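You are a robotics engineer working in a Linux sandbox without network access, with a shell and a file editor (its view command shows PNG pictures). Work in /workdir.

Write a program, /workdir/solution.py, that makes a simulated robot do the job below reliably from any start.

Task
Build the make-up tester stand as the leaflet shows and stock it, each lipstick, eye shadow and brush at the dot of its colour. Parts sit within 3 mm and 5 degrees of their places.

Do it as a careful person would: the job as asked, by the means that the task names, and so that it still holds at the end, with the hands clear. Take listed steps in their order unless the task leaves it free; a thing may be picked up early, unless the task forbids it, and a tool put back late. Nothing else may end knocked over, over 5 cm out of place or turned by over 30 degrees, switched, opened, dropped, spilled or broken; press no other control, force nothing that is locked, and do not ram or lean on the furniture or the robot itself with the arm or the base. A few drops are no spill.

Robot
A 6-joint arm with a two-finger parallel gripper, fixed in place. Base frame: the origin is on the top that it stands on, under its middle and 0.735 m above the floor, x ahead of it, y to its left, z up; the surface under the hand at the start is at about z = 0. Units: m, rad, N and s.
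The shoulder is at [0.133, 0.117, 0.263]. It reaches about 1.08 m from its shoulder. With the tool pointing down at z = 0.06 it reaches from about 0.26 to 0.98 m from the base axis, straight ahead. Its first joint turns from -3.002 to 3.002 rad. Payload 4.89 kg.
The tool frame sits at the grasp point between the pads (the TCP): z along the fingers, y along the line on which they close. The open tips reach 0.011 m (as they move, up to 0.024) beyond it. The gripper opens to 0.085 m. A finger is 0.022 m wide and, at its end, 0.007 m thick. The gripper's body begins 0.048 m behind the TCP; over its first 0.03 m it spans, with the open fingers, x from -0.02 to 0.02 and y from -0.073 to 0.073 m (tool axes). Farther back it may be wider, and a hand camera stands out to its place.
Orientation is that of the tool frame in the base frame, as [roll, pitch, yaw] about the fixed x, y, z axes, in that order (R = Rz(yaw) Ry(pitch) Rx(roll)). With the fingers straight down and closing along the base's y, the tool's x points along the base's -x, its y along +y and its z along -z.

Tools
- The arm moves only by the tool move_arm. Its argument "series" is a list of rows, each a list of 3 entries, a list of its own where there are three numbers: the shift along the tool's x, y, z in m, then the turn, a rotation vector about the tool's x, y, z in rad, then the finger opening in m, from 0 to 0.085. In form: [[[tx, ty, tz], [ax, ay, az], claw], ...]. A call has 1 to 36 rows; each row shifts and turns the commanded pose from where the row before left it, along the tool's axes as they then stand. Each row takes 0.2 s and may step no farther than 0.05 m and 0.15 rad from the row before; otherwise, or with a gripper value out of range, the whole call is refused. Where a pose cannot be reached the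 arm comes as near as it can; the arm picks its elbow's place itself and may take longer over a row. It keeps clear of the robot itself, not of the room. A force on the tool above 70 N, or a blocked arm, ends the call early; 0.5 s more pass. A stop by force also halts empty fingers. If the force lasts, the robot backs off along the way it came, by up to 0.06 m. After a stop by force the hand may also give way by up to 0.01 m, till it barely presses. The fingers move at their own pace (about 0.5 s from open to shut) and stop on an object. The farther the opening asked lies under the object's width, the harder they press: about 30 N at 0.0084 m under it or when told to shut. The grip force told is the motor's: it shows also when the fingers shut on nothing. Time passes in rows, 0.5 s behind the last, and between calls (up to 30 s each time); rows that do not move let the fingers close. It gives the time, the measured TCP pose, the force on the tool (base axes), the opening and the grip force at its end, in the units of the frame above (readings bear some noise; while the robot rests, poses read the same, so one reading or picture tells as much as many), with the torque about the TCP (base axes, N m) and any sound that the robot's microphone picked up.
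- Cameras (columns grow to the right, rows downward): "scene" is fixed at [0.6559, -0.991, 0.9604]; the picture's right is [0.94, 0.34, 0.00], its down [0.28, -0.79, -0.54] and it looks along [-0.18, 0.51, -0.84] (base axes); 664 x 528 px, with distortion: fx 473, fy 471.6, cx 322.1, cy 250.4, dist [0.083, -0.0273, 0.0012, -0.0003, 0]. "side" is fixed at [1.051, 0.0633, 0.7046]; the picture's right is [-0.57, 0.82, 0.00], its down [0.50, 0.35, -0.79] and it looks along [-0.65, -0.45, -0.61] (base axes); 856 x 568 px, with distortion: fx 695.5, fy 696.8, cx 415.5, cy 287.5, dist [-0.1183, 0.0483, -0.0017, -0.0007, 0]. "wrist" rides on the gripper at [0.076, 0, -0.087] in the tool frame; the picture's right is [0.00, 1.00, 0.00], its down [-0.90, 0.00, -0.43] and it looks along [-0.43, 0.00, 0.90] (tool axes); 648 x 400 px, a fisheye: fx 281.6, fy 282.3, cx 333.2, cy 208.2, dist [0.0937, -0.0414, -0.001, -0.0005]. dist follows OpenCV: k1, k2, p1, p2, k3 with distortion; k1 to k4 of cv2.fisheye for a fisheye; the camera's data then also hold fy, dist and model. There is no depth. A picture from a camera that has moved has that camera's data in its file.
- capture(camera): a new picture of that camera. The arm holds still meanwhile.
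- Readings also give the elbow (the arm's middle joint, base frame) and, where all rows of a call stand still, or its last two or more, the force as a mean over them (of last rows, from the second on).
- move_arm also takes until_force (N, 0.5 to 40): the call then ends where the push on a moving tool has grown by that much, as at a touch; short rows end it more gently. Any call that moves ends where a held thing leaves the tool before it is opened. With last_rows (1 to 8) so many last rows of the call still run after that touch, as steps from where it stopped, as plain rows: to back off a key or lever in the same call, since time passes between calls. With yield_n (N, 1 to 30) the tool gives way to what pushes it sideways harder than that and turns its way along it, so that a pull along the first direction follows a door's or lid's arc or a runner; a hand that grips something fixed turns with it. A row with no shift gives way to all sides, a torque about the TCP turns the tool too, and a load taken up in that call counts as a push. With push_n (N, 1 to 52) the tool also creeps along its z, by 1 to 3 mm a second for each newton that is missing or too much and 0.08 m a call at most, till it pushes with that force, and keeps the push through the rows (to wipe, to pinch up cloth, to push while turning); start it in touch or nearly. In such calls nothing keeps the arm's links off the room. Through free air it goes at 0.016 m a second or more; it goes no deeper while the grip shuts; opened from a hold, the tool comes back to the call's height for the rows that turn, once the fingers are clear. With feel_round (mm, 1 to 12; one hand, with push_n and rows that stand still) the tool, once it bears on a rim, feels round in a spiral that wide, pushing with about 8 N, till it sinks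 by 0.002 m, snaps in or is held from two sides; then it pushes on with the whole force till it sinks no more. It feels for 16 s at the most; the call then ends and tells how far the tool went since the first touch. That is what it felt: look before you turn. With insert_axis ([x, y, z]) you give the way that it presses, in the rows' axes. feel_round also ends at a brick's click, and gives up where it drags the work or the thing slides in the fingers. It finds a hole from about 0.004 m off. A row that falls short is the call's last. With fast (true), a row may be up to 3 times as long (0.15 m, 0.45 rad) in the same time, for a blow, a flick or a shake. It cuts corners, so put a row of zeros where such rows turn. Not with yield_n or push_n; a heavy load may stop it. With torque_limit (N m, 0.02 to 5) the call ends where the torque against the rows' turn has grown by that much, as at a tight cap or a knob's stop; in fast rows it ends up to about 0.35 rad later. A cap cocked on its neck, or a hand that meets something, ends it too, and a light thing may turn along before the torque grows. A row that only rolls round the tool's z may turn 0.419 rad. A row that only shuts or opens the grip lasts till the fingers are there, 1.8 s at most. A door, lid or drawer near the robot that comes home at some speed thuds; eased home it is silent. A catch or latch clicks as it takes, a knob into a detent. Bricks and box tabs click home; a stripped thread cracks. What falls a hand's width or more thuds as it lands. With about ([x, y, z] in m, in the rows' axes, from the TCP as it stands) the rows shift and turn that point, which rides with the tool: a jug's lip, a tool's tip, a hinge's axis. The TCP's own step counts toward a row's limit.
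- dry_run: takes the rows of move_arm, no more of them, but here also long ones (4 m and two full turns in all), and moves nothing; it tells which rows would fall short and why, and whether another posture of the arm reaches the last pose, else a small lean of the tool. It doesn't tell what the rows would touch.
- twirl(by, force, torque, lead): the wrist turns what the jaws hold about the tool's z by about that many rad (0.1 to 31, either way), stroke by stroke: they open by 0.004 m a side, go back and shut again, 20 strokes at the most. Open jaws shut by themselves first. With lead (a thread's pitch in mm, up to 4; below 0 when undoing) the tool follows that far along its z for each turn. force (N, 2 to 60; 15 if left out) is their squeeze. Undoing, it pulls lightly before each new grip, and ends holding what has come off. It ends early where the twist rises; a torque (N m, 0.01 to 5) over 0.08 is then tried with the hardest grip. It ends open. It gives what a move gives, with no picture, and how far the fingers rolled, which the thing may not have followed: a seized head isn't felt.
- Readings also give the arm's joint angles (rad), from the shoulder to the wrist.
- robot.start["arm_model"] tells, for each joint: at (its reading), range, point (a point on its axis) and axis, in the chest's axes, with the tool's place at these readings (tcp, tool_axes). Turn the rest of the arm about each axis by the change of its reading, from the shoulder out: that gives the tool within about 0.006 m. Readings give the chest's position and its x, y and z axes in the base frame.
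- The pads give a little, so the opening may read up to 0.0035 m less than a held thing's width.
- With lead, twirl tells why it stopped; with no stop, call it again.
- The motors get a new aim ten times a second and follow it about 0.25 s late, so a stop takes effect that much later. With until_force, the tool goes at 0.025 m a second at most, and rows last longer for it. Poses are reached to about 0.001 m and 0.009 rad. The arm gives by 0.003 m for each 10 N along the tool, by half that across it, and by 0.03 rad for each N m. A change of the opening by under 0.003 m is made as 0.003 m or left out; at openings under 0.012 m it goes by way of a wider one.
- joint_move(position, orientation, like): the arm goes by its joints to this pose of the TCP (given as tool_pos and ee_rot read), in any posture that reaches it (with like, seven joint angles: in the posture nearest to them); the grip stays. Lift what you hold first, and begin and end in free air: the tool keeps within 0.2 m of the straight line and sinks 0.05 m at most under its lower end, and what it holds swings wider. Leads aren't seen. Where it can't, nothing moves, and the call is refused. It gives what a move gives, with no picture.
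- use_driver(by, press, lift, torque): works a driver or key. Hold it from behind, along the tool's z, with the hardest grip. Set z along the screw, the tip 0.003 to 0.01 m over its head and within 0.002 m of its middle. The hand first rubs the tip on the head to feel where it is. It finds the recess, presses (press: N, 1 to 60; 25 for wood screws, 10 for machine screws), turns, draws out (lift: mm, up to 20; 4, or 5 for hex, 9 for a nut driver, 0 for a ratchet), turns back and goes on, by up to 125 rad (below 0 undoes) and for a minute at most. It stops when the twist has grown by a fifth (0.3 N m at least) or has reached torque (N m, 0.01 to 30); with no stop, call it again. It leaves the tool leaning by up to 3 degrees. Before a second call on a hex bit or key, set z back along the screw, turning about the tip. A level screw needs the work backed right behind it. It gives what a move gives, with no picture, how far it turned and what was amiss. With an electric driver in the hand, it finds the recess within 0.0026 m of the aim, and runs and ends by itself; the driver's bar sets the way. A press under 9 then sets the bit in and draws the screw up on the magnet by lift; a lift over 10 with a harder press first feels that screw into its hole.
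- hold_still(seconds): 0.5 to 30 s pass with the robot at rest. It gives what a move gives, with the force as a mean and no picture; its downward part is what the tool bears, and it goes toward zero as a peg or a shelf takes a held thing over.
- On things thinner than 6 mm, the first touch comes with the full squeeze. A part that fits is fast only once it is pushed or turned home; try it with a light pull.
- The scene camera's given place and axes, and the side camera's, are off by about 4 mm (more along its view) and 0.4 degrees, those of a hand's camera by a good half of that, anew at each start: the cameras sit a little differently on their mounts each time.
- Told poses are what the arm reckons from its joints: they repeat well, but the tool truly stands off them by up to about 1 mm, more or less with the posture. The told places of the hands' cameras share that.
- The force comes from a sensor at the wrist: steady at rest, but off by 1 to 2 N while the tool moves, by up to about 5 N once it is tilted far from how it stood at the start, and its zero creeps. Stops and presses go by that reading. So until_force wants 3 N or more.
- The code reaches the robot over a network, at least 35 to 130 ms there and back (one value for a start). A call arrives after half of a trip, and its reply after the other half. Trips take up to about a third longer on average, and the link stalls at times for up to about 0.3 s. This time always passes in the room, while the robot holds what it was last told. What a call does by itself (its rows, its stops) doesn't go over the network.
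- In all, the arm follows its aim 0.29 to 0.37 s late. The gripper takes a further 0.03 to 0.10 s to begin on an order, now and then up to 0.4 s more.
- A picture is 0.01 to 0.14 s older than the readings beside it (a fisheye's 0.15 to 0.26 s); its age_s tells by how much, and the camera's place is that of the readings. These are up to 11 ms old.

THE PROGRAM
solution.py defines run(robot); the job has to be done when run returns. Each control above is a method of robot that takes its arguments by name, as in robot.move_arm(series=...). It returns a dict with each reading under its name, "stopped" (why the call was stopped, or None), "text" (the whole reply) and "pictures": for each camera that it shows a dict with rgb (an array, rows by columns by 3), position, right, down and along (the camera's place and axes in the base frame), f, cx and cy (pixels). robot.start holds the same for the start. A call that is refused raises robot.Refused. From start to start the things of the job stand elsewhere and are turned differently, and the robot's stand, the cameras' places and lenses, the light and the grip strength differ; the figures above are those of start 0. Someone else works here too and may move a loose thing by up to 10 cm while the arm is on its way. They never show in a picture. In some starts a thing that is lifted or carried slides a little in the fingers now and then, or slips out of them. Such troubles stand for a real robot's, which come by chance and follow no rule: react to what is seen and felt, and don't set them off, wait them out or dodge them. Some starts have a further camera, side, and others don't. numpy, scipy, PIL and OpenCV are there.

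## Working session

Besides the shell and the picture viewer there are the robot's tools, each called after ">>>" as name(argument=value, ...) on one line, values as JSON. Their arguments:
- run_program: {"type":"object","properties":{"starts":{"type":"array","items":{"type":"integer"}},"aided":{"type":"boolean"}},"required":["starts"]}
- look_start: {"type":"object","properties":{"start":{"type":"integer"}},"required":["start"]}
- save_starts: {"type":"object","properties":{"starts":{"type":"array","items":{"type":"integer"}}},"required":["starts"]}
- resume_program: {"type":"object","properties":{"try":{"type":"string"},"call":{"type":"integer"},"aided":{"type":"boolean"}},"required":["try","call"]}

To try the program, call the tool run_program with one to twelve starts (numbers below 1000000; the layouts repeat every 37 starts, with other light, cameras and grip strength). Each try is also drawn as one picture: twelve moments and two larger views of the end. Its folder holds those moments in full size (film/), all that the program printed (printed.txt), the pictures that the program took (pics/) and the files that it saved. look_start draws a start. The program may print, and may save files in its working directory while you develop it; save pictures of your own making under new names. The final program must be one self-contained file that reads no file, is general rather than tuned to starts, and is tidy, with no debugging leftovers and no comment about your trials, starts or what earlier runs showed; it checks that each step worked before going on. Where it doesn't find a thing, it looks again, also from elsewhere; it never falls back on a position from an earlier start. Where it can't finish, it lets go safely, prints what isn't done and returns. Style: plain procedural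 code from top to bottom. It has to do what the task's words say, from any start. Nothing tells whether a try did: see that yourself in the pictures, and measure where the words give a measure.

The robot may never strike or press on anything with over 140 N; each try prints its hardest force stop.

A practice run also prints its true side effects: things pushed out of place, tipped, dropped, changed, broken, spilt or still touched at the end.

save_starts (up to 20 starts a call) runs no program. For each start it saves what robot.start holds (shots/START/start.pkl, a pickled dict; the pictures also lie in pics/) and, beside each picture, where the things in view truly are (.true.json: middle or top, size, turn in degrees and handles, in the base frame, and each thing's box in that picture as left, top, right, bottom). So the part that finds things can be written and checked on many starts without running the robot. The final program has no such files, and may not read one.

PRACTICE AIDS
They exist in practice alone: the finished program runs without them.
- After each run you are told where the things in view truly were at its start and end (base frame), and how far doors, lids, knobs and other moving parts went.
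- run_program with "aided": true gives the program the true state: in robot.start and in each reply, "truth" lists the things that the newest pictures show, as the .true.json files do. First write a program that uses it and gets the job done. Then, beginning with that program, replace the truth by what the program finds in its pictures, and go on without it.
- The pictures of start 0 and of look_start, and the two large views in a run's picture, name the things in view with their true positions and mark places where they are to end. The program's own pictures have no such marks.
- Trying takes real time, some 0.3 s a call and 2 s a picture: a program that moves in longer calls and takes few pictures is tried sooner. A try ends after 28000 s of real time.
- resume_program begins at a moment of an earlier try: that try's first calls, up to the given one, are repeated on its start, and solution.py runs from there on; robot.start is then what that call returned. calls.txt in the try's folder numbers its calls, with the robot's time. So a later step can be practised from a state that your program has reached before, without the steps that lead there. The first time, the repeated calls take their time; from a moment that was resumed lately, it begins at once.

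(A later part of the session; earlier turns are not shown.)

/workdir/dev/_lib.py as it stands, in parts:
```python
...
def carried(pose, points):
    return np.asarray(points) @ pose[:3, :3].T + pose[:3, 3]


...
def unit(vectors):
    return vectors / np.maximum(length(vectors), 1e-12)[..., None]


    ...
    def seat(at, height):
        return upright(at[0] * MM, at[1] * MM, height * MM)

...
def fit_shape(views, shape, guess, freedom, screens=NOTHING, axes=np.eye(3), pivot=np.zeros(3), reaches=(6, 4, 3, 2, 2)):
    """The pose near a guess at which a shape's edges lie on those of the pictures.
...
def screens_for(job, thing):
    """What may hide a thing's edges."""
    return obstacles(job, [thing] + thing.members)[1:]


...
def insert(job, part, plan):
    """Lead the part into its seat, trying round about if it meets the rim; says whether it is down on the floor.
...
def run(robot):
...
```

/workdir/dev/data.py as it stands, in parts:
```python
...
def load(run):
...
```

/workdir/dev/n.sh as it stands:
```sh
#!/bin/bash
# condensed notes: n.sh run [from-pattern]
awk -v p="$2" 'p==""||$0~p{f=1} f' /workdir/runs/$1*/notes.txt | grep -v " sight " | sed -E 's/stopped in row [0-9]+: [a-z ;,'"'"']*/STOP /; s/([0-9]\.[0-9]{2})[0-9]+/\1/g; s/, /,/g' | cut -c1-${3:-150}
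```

View /workdir/v/a.png

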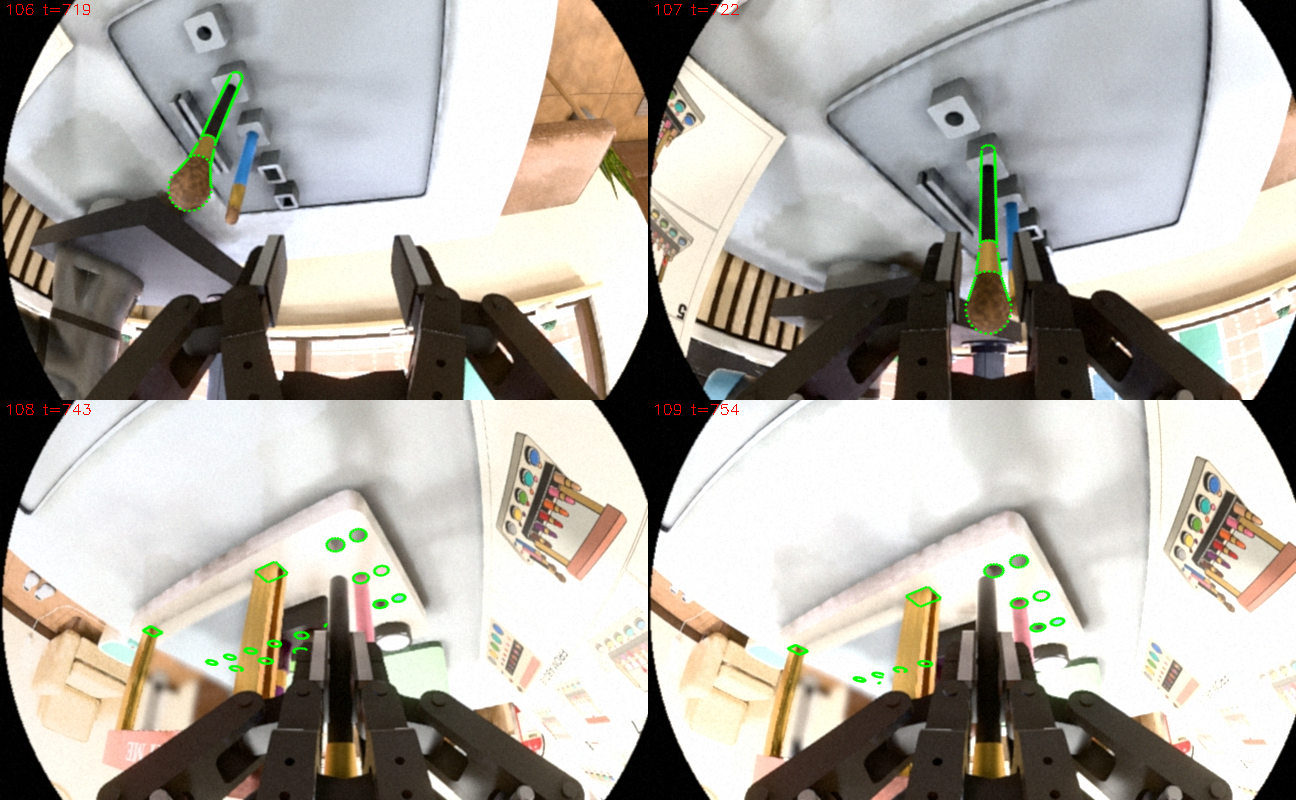

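```bash
cd /workdir; python3 - <<'EOF'
import sys; sys.path.insert(0,'/workdir/dev')
from why import *
job,D,V=load('016_start42')
for n in ('bronzer brush','blush brush','eye brush','header','mirror','left post','right post'):
    last=None; print(n)
    for i,e in enumerate(D['log']):
        p=e['poses'][n]
        if p is not None and n not in e['done'] and (last is None or not np.allclose(p,last)): print('  ',i,round(e['t']),(p[:3,3]*1000).round(1),np.degrees(p[:2,2]).round(1))
        last=p
EOF
dev/n.sh 016_start42 "===== left post" 130 | grep -E "grip|lifted|=====|plan" | head -30
```

```text
bronzer brush
   14 90 [ 204.5 -332.8    4.1] [ 0.2 -0.3]
   107 722 [ 204.4 -327.7    4.1] [ 0.2 -0.3]
   108 743 [ 203.9 -327.9    4.3] [ 0.5 -0.2]
blush brush
   14 90 [ 254.4 -338.2    4.1] [0.2 0. ]
   102 688 [ 254.3 -334.5    4.1] [0.2 0. ]
   103 702 [ 255.3 -333.9    4.7] [ 0.1 -0.3]
eye brush
   14 90 [ 154.2 -327.6    3.9] [ 0.4 -0.5]
   123 884 [ 154.4 -322.6    3.9] [ 0.4 -0.5]
   124 900 [ 155.6 -324.4    4.9] [0.4 0.1]
header
   14 90 [ 143.8 -390.7    4.9] [0. 0.]
   95 639 [ 145.  -388.1    4.9] [0. 0.]
   96 656 [ 145.  -388.1    5. ] [ 0.1 -0. ]
mirror
   14 90 [ 161.2 -269.4    3.9] [-0.5  0.1]
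   88 592 [ 160.9 -268.7    3.9] [-0.5  0.1]
   89 608 [ 161.2 -268.1    3.2] [-0.5  0.1]
left post
   14 90 [  99.2 -322.9    3.8] [ 0.6 -0.2]
   78 515 [ 101.  -323.2    3.8] [ 0. -0.]
   79 532 [ 100.6 -323.6    4. ] [0.1 0.1]
right post
   14 90 [  49.1 -317.8    3.5] [ 0.6 -0.2]
   83 552 [  50.3 -318.4    3.5] [0. 0.]
   84 570 [  49.7 -318.4    3.4] [0.2 0.1]
 504.2 ===== left post
 515.0 plan left post 0.32 15.0 [4.00,-0.0,119.95] 0.02 at [100.58,-323.58,3.95] [0.00,0.00]
 522.6 grip None [0.19,0.67,0.26] 0.01 32.8 [0.1,1.1,0.8]
 524.7 lifted 0.01 -2.4
 544.1 ===== right post
 552.1 plan right post 0.63 30.0 [7.74,-0.0,118.40] 0.02 at [49.74,-318.40,3.36] [0.00,0.00]
 559.6 grip None [0.23,-0.24,0.48] 0.01 32.7 [-0.2,1.7,-0.9]
 561.7 lifted 0.01 -1.9
 582.9 ===== mirror
 592.0 plan mirror 0.41 0.0 [0.0,0.0,101.39] 0.01 at [161.20,-268.14,3.20] [-0.00,0.00]
 599.2 grip None [0.30,0.56,0.09] 0.00 33.9 [-0.4,-2.3,0.4]
 601.3 lifted 0.00 -1.6
 627.9 ===== header
 639.3 plan header 1.21 15.0 [54.06,0.0,28.66] 0.03 at [144.97,-388.10,4.99] [0.00,-0.00]
 646.5 grip None [0.34,-0.17,-0.14] 0.02 32.7 [0.0,0.9,0.6]
 648.4 lifted 0.02 -2.2
 671.0 ===== blush brush
 688.2 plan blush brush 0.81 37.5 [9.11,2.44,78.29] 0.02 at [255.32,-333.92,4.67] [0.00,-0.00]
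 696.0 grip None [-0.00,-0.00,0.09] 0.01 38.1 [0.0,0.7,-1.3]
 698.1 lifted 0.01 -0.4
 714.2 ===== bronzer brush
 721.6 plan bronzer brush 1.51 30.0 [6.71,-3.87,57.42] 0.02 at [203.88,-327.85,4.25] [0.00,-0.00]
 729.9 grip None [0.31,0.03,0.64] 0.01 38.1 [0.0,0.5,0.7]
 732.0 lifted 0.01 -1.8
 870.7 ===== eye brush
 883.6 plan eye brush 0.38 22.5 [5.72,-1.53,80.31] 0.02 at [155.62,-324.37,4.92] [0.00,0.00]
 891.8 grip None [0.32,-0.05,-0.77] 0.01 37.9 [-0.2,2.0,4.0]
 893.9 lifted 0.01 1.1
 910.9 ===== inspection
```

```bash
cd /workdir; cat > /tmp/hs.py <<'EOF'
import glob,re,numpy as np,sys
rows=[]
for f in sorted(glob.glob('/workdir/runs/0*/notes.txt')):
    if int(f.split('/')[3][:3])<int(sys.argv[1]): continue
    Ls=open(f).read().split('\n'); name=None; cur=None
    for l in Ls:
        if '=====' in l: name=l.split('=====')[1].strip(); cur=None
        if ' lifted ' in l: cur=dict(run=f.split('/')[3],name=name,h=[],t=[]); rows.append(cur)
        if cur is None: continue
        n=[float(x) for x in re.findall(r'-?\d+\.?\d*(?:e-?\d+)?',l)]
        if ' hold ' in l: cur['h'].append(n[1:])
        if ' touch ' in l: cur['t'].append((n[1],n[4]))
R=[r for r in rows if len(r['h'])>=2 and r['t']]
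print(len(R))
for r in R:
    k,t=r['h'][:2]; fails=sum(1 for f,z in r['t'] if f==4)-1
    if fails or (abs(t[0]-k[0])>1.2 and t[6]>k[6]-.03): print(r['run'][1:],r['name'].ljust(17),'kept x%.1f y%.1f s%.2f'%(k[0],k[1],k[6]),' turned x%.1f a%.1f s%.2f'%(t[0],t[4],t[6]),'d%.2f'%(t[6]-k[6]),'fails',fails,[(int(a),round(b,1)) for a,b in r['t'][:3]])
EOF
python3 /tmp/hs.py 13
```

```text
319
13_start39 pink lipstick     kept x-0.6 y0.2 s0.66  turned x-0.2 a0.0 s0.65 d-0.02 fails 1 [(4, 12.9), (4, 0.1)]
13_start39 brown lipstick    kept x-0.2 y0.0 s0.62  turned x-0.5 a0.0 s0.63 d0.01 fails 1 [(4, 12.5), (4, -0.2)]
13_start39 right post        kept x-1.1 y-0.1 s0.62  turned x-3.2 a1.5 s0.78 d0.17 fails 1 [(4, 17.1), (4, 16.9), (12, -7.9)]
13_start39 header            kept x0.3 y-0.6 s0.60  turned x-2.1 a3.6 s0.63 d0.03 fails 0 [(4, 0.2)]
13_start39 blush brush       kept x-0.1 y-0.2 s0.51  turned x1.7 a-1.6 s0.31 d-0.20 fails 1 [(4, 16.7), (4, 0.4)]
13_start39 bronzer brush     kept x0.7 y0.6 s0.44  turned x-0.5 a0.5 s0.58 d0.14 fails 1 [(4, 19.9), (4, -0.3)]
13_start39 bronzer brush     kept x0.0 y-0.1 s0.38  turned x5.7 a-5.6 s0.54 d0.15 fails 1 [(4, 17.8), (4, 1.6), (12, 1.6)]
13_start41 riser             kept x0.8 y-0.8 s0.57  turned x0.7 a-0.2 s0.67 d0.10 fails 1 [(4, 5.2), (4, 0.0)]
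13_start41 pink lipstick     kept x-1.2 y-1.1 s0.71  turned x-0.5 a0.3 s0.67 d-0.04 fails 1 [(4, 13.0), (4, 0.3)]
13_start42 brown lipstick    kept x-1.6 y-0.1 s0.76  turned x-1.5 a0.7 s0.78 d0.01 fails 1 [(4, 12.3), (4, 13.3)]
13_start42 left post         kept x-1.1 y-0.8 s0.80  turned x-7.2 a3.3 s0.81 d0.02 fails 1 [(4, 15.8), (4, 15.5), (12, 0.1)]
13_start42 blush brush       kept x0.1 y-0.3 s0.46  turned x-1.2 a0.9 s0.46 d0.00 fails 0 [(4, 15.3), (12, 0.2)]
13_start43 brown lipstick    kept x0.1 y0.1 s0.51  turned x-1.2 a0.7 s0.67 d0.17 fails 1 [(4, 12.5), (4, 0.0)]
13_start43 left post         kept x-0.6 y0.6 s0.75  turned x-4.2 a1.9 s0.74 d-0.00 fails 0 [(4, -0.4)]
13_start43 right post        kept x-0.4 y0.2 s0.48  turned x-4.8 a2.4 s0.59 d0.11 fails 6 [(4, 21.8), (4, 21.6), (4, 20.5)]
13_start46 grey eye shadow   kept x0.7 y0.4 s0.71  turned x0.8 a-0.1 s0.72 d0.01 fails 1 [(4, 3.9), (4, 0.1)]
13_start46 right post        kept x-0.7 y0.3 s0.69  turned x-2.0 a1.1 s0.76 d0.06 fails 1 [(4, 18.6), (4, 0.8)]
13_start50 beige lipstick    kept x1.5 y-0.2 s0.78  turned x0.9 a-0.2 s0.76 d-0.02 fails 1 [(4, 13.1), (4, 0.7)]
13_start50 orange lipstick   kept x0.4 y-0.5 s0.54  turned x1.2 a-0.5 s0.74 d0.20 fails 1 [(4, 13.4), (4, 13.8), (12, 1.7)]
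13_start52 pink lipstick     kept x0.9 y-0.6 s0.69  turned x0.5 a-0.0 s0.64 d-0.06 fails 1 [(4, 12.8), (4, 0.6)]
13_start52 brown lipstick    kept x0.4 y0.2 s0.59  turned x-0.9 a1.0 s0.74 d0.14 fails 0 [(4, 0.3)]
13_start52 green eye shadow  kept x0.1 y0.0 s0.66  turned x1.0 a-0.4 s0.77 d0.11 fails 1 [(4, 3.9), (4, 0.1)]
13_start52 right post        kept x-1.2 y-0.9 s0.60  turned x-7.7 a3.7 s0.65 d0.04 fails 0 [(4, 15.4), (12, -0.3)]
13_start52 header            kept x0.5 y-0.9 s0.65  turned x-1.9 a3.4 s0.67 d0.01 fails 0 [(4, -0.0)]
13_start53 brown lipstick    kept x0.1 y0.5 s0.62  turned x-1.2 a1.6 s0.64 d0.02 fails 0 [(4, -0.5)]
13_start53 left post         kept x0.4 y0.9 s0.68  turned x-4.9 a2.5 s0.71 d0.02 fails 0 [(4, 1.2)]
13_start53 right post        kept x1.0 y0.5 s0.57  turned x-4.2 a2.0 s0.65 d0.08 fails 0 [(4, -0.1)]
13_start53 eye brush         kept x0.1 y-0.9 s0.30  turned x-6.6 a2.2 s0.40 d0.10 fails 1 [(4, 18.4), (4, 15.4), (12, 0.3)]
14_start1 pink lipstick     kept x0.3 y0.7 s0.47  turned x0.9 a-0.5 s0.49 d0.02 fails 2 [(4, 13.4), (4, 15.6), (4, 13.0)]
14_start1 orange lipstick   kept x-0.6 y-0.5 s0.31  turned x-2.8 a2.2 s0.32 d0.00 fails 1 [(4, 32.5), (4, -1.2)]
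14_start1 header            kept x0.0 y0.8 s0.49  turned x1.2 a-1.7 s0.54 d0.05 fails 0 [(4, 0.6)]
14_start1 blush brush       kept x-0.1 y0.1 s0.80  turned x2.2 a-2.0 s0.93 d0.12 fails 6 [(4, 17.7), (4, 18.2), (4, 17.7)]
14_start1 eye brush         kept x0.5 y-0.0 s0.31  turned x-2.3 a1.8 s0.35 d0.04 fails 0 [(4, -0.3)]
14_start43 header            kept x-0.0 y0.4 s0.86  turned x-0.1 a0.2 s0.87 d0.00 fails 23 [(4, 12.7), (4, 13.0), (4, 9.7)]
14_start43 header            kept x-0.4 y-0.5 s0.67  turned x1.5 a-0.6 s0.69 d0.02 fails 0 [(4, -0.2)]
14_start43 blush brush       kept x-0.4 y0.6 s0.72  turned x1.3 a-1.5 s0.87 d0.15 fails 2 [(4, 16.9), (4, 18.9), (4, 0.8)]
14_start50 bronzer brush     kept x0.5 y-0.0 s0.31  turned x8.6 a-5.3 s0.40 d0.08 fails 4 [(4, 17.8), (4, 18.0), (4, 17.8)]
14_start50 blush brush       kept x-0.2 y0.4 s0.55  turned x3.9 a-3.7 s0.61 d0.06 fails 12 [(4, 18.5), (4, 18.6), (4, 18.6)]
14_start50 eye brush         kept x0.6 y0.8 s0.52  turned x-3.2 a2.6 s0.50 d-0.01 fails 0 [(4, 12.7), (12, 0.6)]
14_start52 pink lipstick     kept x0.9 y-0.5 s0.71  turned x0.8 a0.3 s0.71 d-0.00 fails 2 [(4, 12.7), (12, 12.5), (4, 15.1)]
14_start52 eye brush         kept x0.7 y-0.1 s0.37  turned x-2.9 a2.4 s0.38 d0.01 fails 0 [(4, -0.2)]
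16_start39 left post         kept x0.9 y-0.9 s0.67  turned x-0.4 a0.6 s0.71 d0.04 fails 0 [(4, -0.4)]
16_start39 eye brush         kept x-0.1 y-0.5 s0.20  turned x-3.8 a2.5 s0.32 d0.12 fails 0 [(4, 15.5), (12, -0.0)]
16_start42 right post        kept x-0.4 y-0.5 s0.69  turned x-3.3 a1.6 s0.73 d0.04 fails 0 [(4, 15.7), (12, -0.5)]
16_start42 bronzer brush     kept x-0.1 y0.3 s0.49  turned x-3.2 a2.9 s0.67 d0.18 fails 22 [(4, 17.5), (4, 18.5), (4, 17.6)]
```

```bash
cd /workdir; for r in 014_start1 014_start43 014_start50 014_start52; do awk -v r=$r '/===== [a-z]* brush/{f=1} f&&/=====|TRUE-hold|plan /{print r,$0} f&&/lifted/{n=0} f&&/ hold /{if(n++<2)print r,$0}' runs/$r/notes.txt | sed -E 's/([0-9]\.[0-9]{1})[0-9]+/\1/g' | awk '/TRUE/{if(t++<1)print; next} /plan/{t=0} !/=====/{print}' | cut -c1-130; done; grep -h "brush" shots/0/pics/*wrist.true.json 2>/dev/null| head -3
```

```text
014_start1  690.2 plan blush brush 0.9 30.0 [6.7, 3.8, 57.4] 0.0 at [319.3, -657.5, 4.4] [-0.0, -0.0]
014_start1  708.4 TRUE-hold [0.1, 0.1, 0.2] {'tilt': 0}
014_start1  708.4 hold [-0.0, 0.1, 0.0] [0.0, 0.0, 0.0] 0.8 0.2
014_start1  708.4 hold [2.1, 0.0, 0.2] [0.0, -2.0, 0.0] 0.9 0.2
014_start1  760.5 plan eye brush 0.4 0.0 [0.0, 0.0, 70.4] 0.0 at [324.6, -756.3, 3.7] [0.0, -0.0]
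014_start1  775.6 TRUE-hold [-1.2, -1.0, 0.3] {'tilt': 0}
014_start1  775.6 hold [0.4, -0.0, 0.0] [-0.0, 0.0, -0.0] 0.3 0.1
014_start1  775.6 hold [-2.3, -0.0, 0.0] [-0.0, 1.8, -0.0] 0.3 0.1
014_start1  795.3 plan bronzer brush 0.9 30.0 [-5.4, -5.4, 57.4] 0.0 at [322.2, -706.3, 4.0] [-0.0, -0.0]
014_start1  818.4 TRUE-hold [-1.0, 1.2, 0.2] {'tilt': 0}
014_start1  818.4 hold [-0.1, -0.4, 0.0] [-0.0, 0.0, -0.0] 0.5 0.1
014_start1  818.4 hold [-0.4, -0.4, -0.0] [-0.0, 0.5, -0.0] 0.6 0.1
014_start43  981.1 plan blush brush 0.9 30.0 [7.4, 2.0, 57.4] 0.0 at [346.6, -123.7, 4.5] [-0.0, 0.0]
014_start43 1002.3 TRUE-hold [0.1, -0.7, -0.1] {'tilt': 0}
014_start43 1002.3 hold [-0.3, 0.5, -0.0] [-0.0, 0.0, 0.0] 0.7 0.2
014_start43 1002.3 hold [1.3, 0.5, 0.2] [0.0, -1.5, 0.0] 0.8 0.2
014_start43 1033.7 plan bronzer brush 0.8 30.0 [7.4, 2.0, 57.4] 0.0 at [308.4, -156.4, 4.3] [0.0, -0.0]
014_start43 1050.9 TRUE-hold [-0.0, -0.3, 0.2] {'tilt': 0}
014_start43 1050.9 hold [0.0, 0.1, -0.0] [-0.0, -0.0, -0.0] 0.0 0.0
014_start43 1050.9 hold [0.8, 0.6, -0.1] [-0.0, -0.8, -0.0] 0.5 0.5
014_start43 1082.5 plan bronzer brush 0.8 30.0 [3.8, 6.7, 57.4] 0.0 at [625.6, -98.7, 5.6] [0.0, -0.0]
014_start43 1094.9 TRUE-hold [-0.0, 0.0, -0.3] {'tilt': 1}
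014_start43 1094.9 hold [-0.2, -0.3, 0.0] [-0.0, -0.0, 0.0] 0.0 0.0
014_start43 1094.9 hold [0.8, 1.3, -0.1] [-0.0, -0.9, -0.0] 0.4 0.4
014_start43 1122.9 plan eye brush 0.4 15.0 [3.4, -2.0, 69.9] 0.0 at [272.4, -189.7, 4.1] [-0.0, -0.0]
014_start43 1149.5 TRUE-hold [-0.2, -0.3, 0.7] {'tilt': 0}
014_start43 1149.5 hold [1.2, 0.3, 0.0] [-0.0, -0.0, 0.0] 0.8 0.3
014_start43 1149.5 hold [1.5, 0.3, 0.1] [-0.0, -1.1, -0.0] 0.7 0.2
014_start50  817.9 plan bronzer brush 1.6 45.0 [-2.8, -10.5, 76.9] 0.0 at [226.7, -348.4, 4.0] [0.0, -0.0]
014_start50  837.5 TRUE-hold [-1.0, 0.4, -0.2] {'tilt': 0}
014_start50  837.5 hold [0.5, -0.0, -0.0] [0.0, -0.0, 0.0] 0.3 0.2
014_start50  837.5 hold [8.5, 0.7, -0.7] [0.1, -5.3, 0.0] 0.3 0.2
014_start50  880.1 plan blush brush 0.9 30.0 [-5.4, -5.4, 57.4] 0.0 at [275.0, -358.2, 4.7] [0.0, 0.0]
014_start50  901.9 TRUE-hold [2.3, 0.4, 0.0] {'tilt': 0}
014_start50  901.9 hold [-0.1, 0.4, 0.0] [0.0, 0.0, 0.0] 0.5 0.1
014_start50  901.9 hold [3.8, 0.1, 0.6] [-0.0, -3.7, -0.0] 0.6 0.1
014_start50  985.3 plan eye brush 0.4 0.0 [0.0, 0.0, 70.4] 0.0 at [178.8, -340.8, 4.5] [-0.0, 0.0]
014_start50 1002.0 TRUE-hold [0.5, 0.0, 0.1] {'tilt': 1}
014_start50 1002.0 hold [0.5, 0.8, 0.0] [0.0, 0.0, 0.0] 0.5 0.2
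014_start50 1002.0 hold [-3.1, 0.9, 0.0] [-0.1, 2.6, 0.0] 0.5 0.2
014_start52  719.2 plan blush brush 0.9 30.0 [3.8, 6.7, 57.4] 0.0 at [274.9, -319.0, 4.5] [0.0, 0.0]
014_start52  733.7 TRUE-hold [0.0, 0.5, -0.5] {'tilt': 0}
014_start52  733.7 hold [-0.0, -0.2, -0.0] [0.0, -0.0, -0.0] 0.6 0.1
014_start52  733.7 hold [-0.0, -0.2, 0.0] [0.0, -0.1, -0.0] 0.6 0.2
014_start52  752.2 plan bronzer brush 1.1 30.0 [7.4, 2.0, 57.4] 0.0 at [223.8, -318.5, 3.6] [0.0, 0.0]
014_start52  770.2 TRUE-hold [-1.3, -0.4, 0.5] {'tilt': 1}
014_start52  770.2 hold [-0.2, 0.4, 0.0] [-0.0, 0.0, 0.0] 0.6 0.1
014_start52  770.2 hold [-0.5, -0.9, -0.0] [-0.0, 0.6, 0.0] 0.5 0.2
014_start52  795.0 plan eye brush 0.4 0.0 [0.0, 0.0, 70.4] 0.0 at [175.0, -317.4, 3.7] [0.0, -0.0]
014_start52  811.5 TRUE-hold [-0.3, 0.0, 0.5] {'tilt': 0}
014_start52  811.5 hold [0.7, -0.0, 0.0] [-0.0, 0.0, -0.0] 0.3 0.1
014_start52  811.5 hold [-2.8, -0.0, 0.0] [-0.0, 2.4, 0.0] 0.3 0.1
{"time_s": 0.0, "things": [{"name": "tester stand base", "centre": [0.409, -0.456, 0.012], "size": [0.27, 0.164, 0.023], "yaw": 91.0, "tilt": 0, "foot_top_z": [0.0, 0.023], "box": [25, 32, 194, 178]}, {"name": "lipstick riser", "centre": [0.499, -0.805, 0.018], "size": [0.2, 0.03, 0.028], "yaw": -94.0, "tilt": 0, "foot_top_z": [0.004, 0.032], "box": [-2, 167, 36, 195]}, {"name": "beige lipstick", "centre": [0.312, -0.178, 0.04], "size": [0.018, 0.018, 0.072], "yaw": -92.0, "tilt": 0, "foot_top_z": [0.004, 0.076], "box": [245, -5, 277, 24]}, {"name": "pink lipstick", "centre": [0.228, -0.14, 0.036], "size": [0.018, 0.018, 0.072], "yaw": -15.0, "tilt": 0, "foot_top_z": [0.0, 0.072], "box": [283, -78, 309, -41]}, {"name": "orange lipstick", "centre": [0.34, -0.07, 0.04], "size": [0.018, 0.018, 0.072], "yaw": 90.0, "tilt": 0, "foot_top_z": [0.004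, 0.076], "box": [350, 20, 370, 43]}, {"name": "red lipstick", "centre": [0.285, -0.21, 0.04], "size": [0.018, 0.018, 0.072], "yaw": 90.0, "tilt": 0, "foot_top_z": [0.004, 0.076], "box": [212, -27, 253, 8]}, {"name": "purple lipstick", "centre": [0.332, -0.241, 0.04], "size": [0.018, 0.018, 0.072], "yaw": 142.0, "tilt": 0, "foot_top_z": [0.004, 0.076], "box": [188, 19, 228, 48]}, {"name": "brown lipstick", "centre": [0.229, -0.057, 0.036], "size": [0.018, 0.018, 0.072], "yaw": 133.0, "tilt": 0, "foot_top_z": [0.0, 0.072], "box": [359, -77, 385, -41]}, {"name": "blue eye shadow", "centre": [0.486, -0.104, 0.013], "size": [0.036, 0.036, 0.018], "yaw": -42.0, "tilt": 0, "foot_top_z": [0.004, 0.022], "box": [316, 139, 344, 168]}, {"name": "teal eye shadow", "centre": [0.429, -0.26, 0.013], "size": [0.036, 0.036, 0.018], "yaw": -175.0, "tilt": 0, "foot_top_z": [0.004, 0.022], "box": [193, 98, 225, 130]}, {"name": "green eye shadow", "centre": [0.412, -0.065, 0.013], "size": [0.036, 0.036, 0.018], "yaw": 143.0, "tilt": 0, "foot_top_z": [0.004, 0.022], "box": [346, 79, 378, 111]}, {"name": "yellow eye shadow", "centre": [0.463, -0.18, 0.013], "size": [0.036, 0.036, 0.018], "yaw": 90.0, "tilt": 0, "foot_top_z": [0.004, 0.022], "box": [255, 121, 286, 152]}, {"name": "grey eye shadow", "centre": [0.405, -0.14, 0.013], "size": [0.036, 0.036, 0.018], "yaw": 90.0, "tilt": 0, "foot_top_z": [0.004, 0.022], "box": [284, 74, 315, 105]}, {"name": "bronzer brush", "centre": [0.356, -0.747, 0.071], "size": [0.025, 0.025, 0.134], "yaw": 88.0, "tilt": 0, "foot_top_z": [0.004, 0.139]}, {"name": "blush brush", "centre": [0.358, -0.697, 0.067], "size": [0.018, 0.018, 0.125], "yaw": 88.0, "tilt": 0, "foot_top_z": [0.004, 0.129], "box": [7, 107, 15, 118]}, {"name": "eye brush", "centre": [0.354, -0.797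, 0.062], "size": [0.011, 0.011, 0.115], "yaw": 88.0, "tilt": 0, "foot_top_z": [0.004, 0.119]}]}
```

```bash
cd /workdir; cat > /tmp/z1.py <<'EOF'
import sys; sys.path.insert(0,'/workdir/dev')
from why import *
import multiprocessing as mp
def one(run):
  job,D,V=load(run); out=[]
  N=open(f'/workdir/runs/{run}/notes.txt').read().split('\n')
  T=[[float(x) for x in re.findall(r'-?\d+\.?\d*(?:e-?\d+)?',l)] for l in N if ' touch ' in l]
  log=D['log']
  for i,e in enumerate(log):
    if not e['tag'].startswith('aim') or log[i+1]['tag'].startswith('aim'): continue
    j=next((k for k in range(i+1,len(log)) if not log[k]['tag'].startswith('insert')))
    if not log[j]['tag'].startswith('put_in'): continue
    tt=[x for x in T if e['t']<x[0]<log[j]['t']]
    for t in job.things: t.pose=e['poses'][t.name]; t.last=t.pose; t.done=t.name in e['done']
    t=[x for x in job.parts if x.name==e['load']][0]; job.load=t; b=job.base; v=V[i]
    sc=screens_for(job,b); at=t.seat[:3,3]*(1,1,0); across=e['hand'][:3,1]; ax=np.array([unit(np.cross(across,Z)),across,Z]).T
    f0,f1=(fit_shape([v],b.shape,b.pose,[.003,.003,z,1e-4,1e-4,.015],sc,reaches=(8,5,3,2,2)) for z in (1e-4,.002))
    d=(carried(f1.pose,at)-carried(f0.pose,at))@ax*1000
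    # final foot place against first aim
    final=log[j]['poses'][t.name]; fin=(final[:3,3]-carried(f0.pose,t.seat[:3,3]))@ax*1000
    out.append((run[1:],t.name,np.degrees(np.arcsin(e['hand'][2,0])),d,fin,j-i-1,tt[-1][4],f0.share,f1.share,f1.count))
  return out
R=sum(mp.Pool(2).map(one,sys.argv[1:]),[]); pickle.dump(R,open('/tmp/z1.pkl','wb'))
for r in R:
    if 'brush' in r[1] or r[5]: print(r[0],r[1].ljust(16),'tilt%4.0f'%r[2],'dfree',r[3].round(1),'final',r[4].round(1),'retries',r[5],'left %.1f'%r[6],'s %.2f %.2f n%d'%r[7:])
for k in ('riser','lipstick','shadow','post','brush'):
    S=[r for r in R if k in r[1]]; a=np.array([(r[3][2],r[6]) for r in S]); print(k,len(S),a.mean(0).round(2),a.std(0).round(2),np.corrcoef(a.T)[0,1].round(2))
EOF
OMP_NUM_THREADS=1 python3 /tmp/z1.py 014_start1 014_start43 014_start50 014_start52 016_start39 016_start42
```

```text
14_start1 pink lipstick    tilt  60 dfree [ 0. -0.  0.] final [-0.7  0.9  0.7] retries 1 left 0.7 s 0.81 0.76 n13
14_start1 orange lipstick  tilt  -0 dfree [-0.   0.   0.1] final [-0.2  0.3 -1.2] retries 1 left -1.2 s 0.91 0.92 n173
14_start1 blush brush      tilt -30 dfree [-0.1 -0.   0.1] final [-1.3  0.8  0.2] retries 3 left 0.2 s 0.97 0.98 n235
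14_start1 eye brush        tilt  -0 dfree [ 0.1  0.1 -0.2] final [ 0.7 -0.1 -0.3] retries 0 left -0.3 s 0.93 0.91 n165
14_start1 bronzer brush    tilt -30 dfree [ 0.6 -0.  -0.6] final [ 0.7 -0.1 -0. ] retries 0 left -0.0 s 1.00 0.93 n74
14_start43 blush brush      tilt -29 dfree [-0.2 -0.   0.2] final [-0.3  0.2  0.7] retries 1 left 0.8 s 1.00 1.00 n240
14_start43 bronzer brush    tilt  30 dfree [0.2 0.  0.4] final [ 0.5 -0.8  0.3] retries 0 left 0.4 s 0.94 0.97 n76
14_start43 bronzer brush    tilt  30 dfree [ 0.2 -0.   0.5] final [ 0.3 -0.1  0.3] retries 0 left 0.3 s 1.00 1.00 n61
14_start43 eye brush        tilt -15 dfree [-0.1 -0.1  0.2] final [-0.2 -0.7  0. ] retries 0 left 0.0 s 1.00 1.00 n199
14_start50 mirror           tilt   0 dfree [-0.   0.  -0.2] final [-0.4  0.9 -0.7] retries 1 left -0.7 s 0.98 0.98 n209
14_start50 bronzer brush    tilt  45 dfree [0.1 0.3 0.5] final [ 2.1  0.7 -0.4] retries 2 left -0.4 s 1.00 1.00 n64
14_start50 blush brush      tilt -30 dfree [-0.6 -0.2  0.8] final [-3.6 -0.4 -0.4] retries 6 left -0.3 s 0.98 1.00 n222
14_start50 eye brush        tilt  -0 dfree [-0.3 -0.2  0.7] final [-1.   0.   0.5] retries 0 left 0.6 s 1.00 1.00 n173
14_start52 pink lipstick    tilt  -0 dfree [ 0.   0.  -0.2] final [1.2 1.1 0. ] retries 1 left -0.0 s 0.98 0.98 n195
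14_start52 blush brush      tilt -30 dfree [-0.3 -0.   0.4] final [-0.3  0.3  0.1] retries 0 left 0.1 s 0.96 0.97 n231
14_start52 bronzer brush    tilt -30 dfree [ 0.2 -0.  -0.2] final [ 1.1  0.2 -0.4] retries 0 left -0.5 s 0.96 0.97 n100
14_start52 eye brush        tilt  -0 dfree [-0.4 -0.2  0.9] final [-0.2 -0.4 -0.3] retries 0 left -0.2 s 0.99 0.99 n172
16_start39 blush brush      tilt -37 dfree [ 0.1  0.  -0.1] final [-0.6 -0.  -0.5] retries 0 left -0.5 s 1.00 1.00 n137
16_start39 bronzer brush    tilt -37 dfree [-0.2 -0.   0.2] final [0.1 0.1 0.1] retries 0 left 0.1 s 0.99 0.98 n108
16_start39 eye brush        tilt  23 dfree [ 0.  -0.1 -0.2] final [-0.5 -0.6 -0. ] retries 0 left -0.0 s 0.95 0.95 n168
16_start42 blush brush      tilt -38 dfree [ 0.  0. -0.] final [-0.   0.5  0.5] retries 0 left 0.5 s 0.95 0.95 n228
16_start42 bronzer brush    tilt -30 dfree [ 0.1  0.  -0.1] final [ 3.8 -0.7 -0.2] retries 11 left -0.2 s 1.00 1.00 n99
16_start42 eye brush        tilt -22 dfree [-0.2 -0.1  0.3] final [-0.2  0.1  0.7] retries 0 left 0.7 s 0.96 0.97 n193
riser 6 [0.   0.16] [0.2  0.34] -0.23
lipstick 36 [ 0.08 -0.07] [0.16 0.49] 0.28
shadow 30 [-0.   -0.27] [0.22 0.37] 0.19
post 12 [-0.05 -0.4 ] [0.35 0.31] 0.03
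brush 19 [0.2  0.06] [0.37 0.38] 0.17
```

```bash
cd /workdir; ls; wc -l src/*.py; cat dev/build.sh; cat dev/exp4.py; cat dev/hooks.py
```

```text
dev
pics
runs
shots
solution.py
src
start0
v
   79 src/a_head.py
  101 src/b_blocks.py
  153 src/b_shapes.py
  103 src/c_things.py
  203 src/d_camera.py
  104 src/e_arm.py
  149 src/f_find.py
  160 src/g_plan.py
  287 src/h_look.py
  108 src/i_grip.py
  358 src/j_work.py
   77 src/k_leaflet.py
   13 src/y_start.py
   74 src/z_run.py
 1969 total
#!/bin/bash
# usage: dev/build.sh [experiment file]
cd /workdir; cat src/*.py dev/hooks.py $1 > solution.py; python3 -m pyflakes solution.py 2>/dev/null | grep -v redefinition | head; python3 -c "import ast;ast.parse(open('solution.py').read())"

_run = run
def run(robot):
    try: _run(robot)
    finally: save()


import pickle, time as _time
LOG = []
def _r(x):
    if isinstance(x, np.ndarray): return np.round(x, 4).tolist()
    if isinstance(x, (float, np.floating)): return round(float(x), 4)
    return x
JOB = [None]
NOTES = open('notes.txt', 'w')
def note(*a):
    print(f"{JOB[0].reading['t']:6.1f}" if JOB[0] else '', *[_r(x) for x in a], file=NOTES, flush=True)
_snapshot, _start_job, _move = snapshot, start_job, move
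def snapshot(job):
    v = _snapshot(job); import sys
    LOG.append(dict(tag=sys._getframe(1).f_code.co_name + '<' + sys._getframe(2).f_code.co_name, hand=job.hand, gap=job.reading["finger_gap"], place=v.told[:3, 3], held=v.load, drift=TRUTH[1] and np.round(np.array(apart(job.hand, hand_pose(TRUTH[1]))) * (1000, 57.3), 2), t=job.reading['t'], load=job.load and job.load.name, hold=job.hold,
                    poses={t.name: t.pose for t in job.things}, done=[t.name for t in job.parts if t.done], holders={t.name: t.holder for t in job.parts}))
    v.number = len(LOG) - 1; LOG[-1]['truth'] = T = TRUTH[0]
    if T and job.load is not None:
        t = [x for x in (T.values() if isinstance(T, dict) else T) if isinstance(x, dict) and x.get('name') in (job.load.name, 'lipstick ' + job.load.name)] or ([T[n] for n in (job.load.name, 'lipstick ' + job.load.name) if n in T] if isinstance(T, dict) else [])
        if t: note('TRUE-hold', (np.array(t[0]['centre']) - carried(job.hand @ job.hold, (job.load.points.min(0) + job.load.points.max(0)) / 2)) * 1000 @ np.array([unit(np.cross(job.hand[:3, 1], Z)), job.hand[:3, 1], Z]).T, {k: v for k, v in t[0].items() if k in ('tilt', 'lean', 'up', 'tilt_deg')})
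    return v
TRUTH = [None, None]
class Spy:
    def __init__(s, r): s.r = r
    def __getattr__(s, k): return getattr(s.r, k)
    def capture(s, **k):
        x = s.r.capture(**k); TRUTH[0] = x.get('truth'); TRUTH[1] = x if 'tool_pos' in x else None; return x
def start_job(robot):
    robot = Spy(robot)
    JOB[0] = _start_job(robot); return JOB[0]
def move(job, poses=(), *a, **k):
    stop = _move(job, poses, *a, **k)
    if stop and 'until_force' not in k and 'push_n' not in k: note('STOPPED', stop)
    elif len(poses) and not stop and 'push_n' not in k and apart(job.hand, poses[-1])[0] > 0.003: note('SHORT', apart(job.hand, poses[-1]), job.reading['joint angles'], job.reading['text'][:200].replace('\n', ' '))
    return stop
def save():
    job = JOB[0]
    pickle.dump(dict(log=LOG, mount=job.mount, poses={t.name: t.pose for t in job.things}), open('log.pkl', 'wb'))
```

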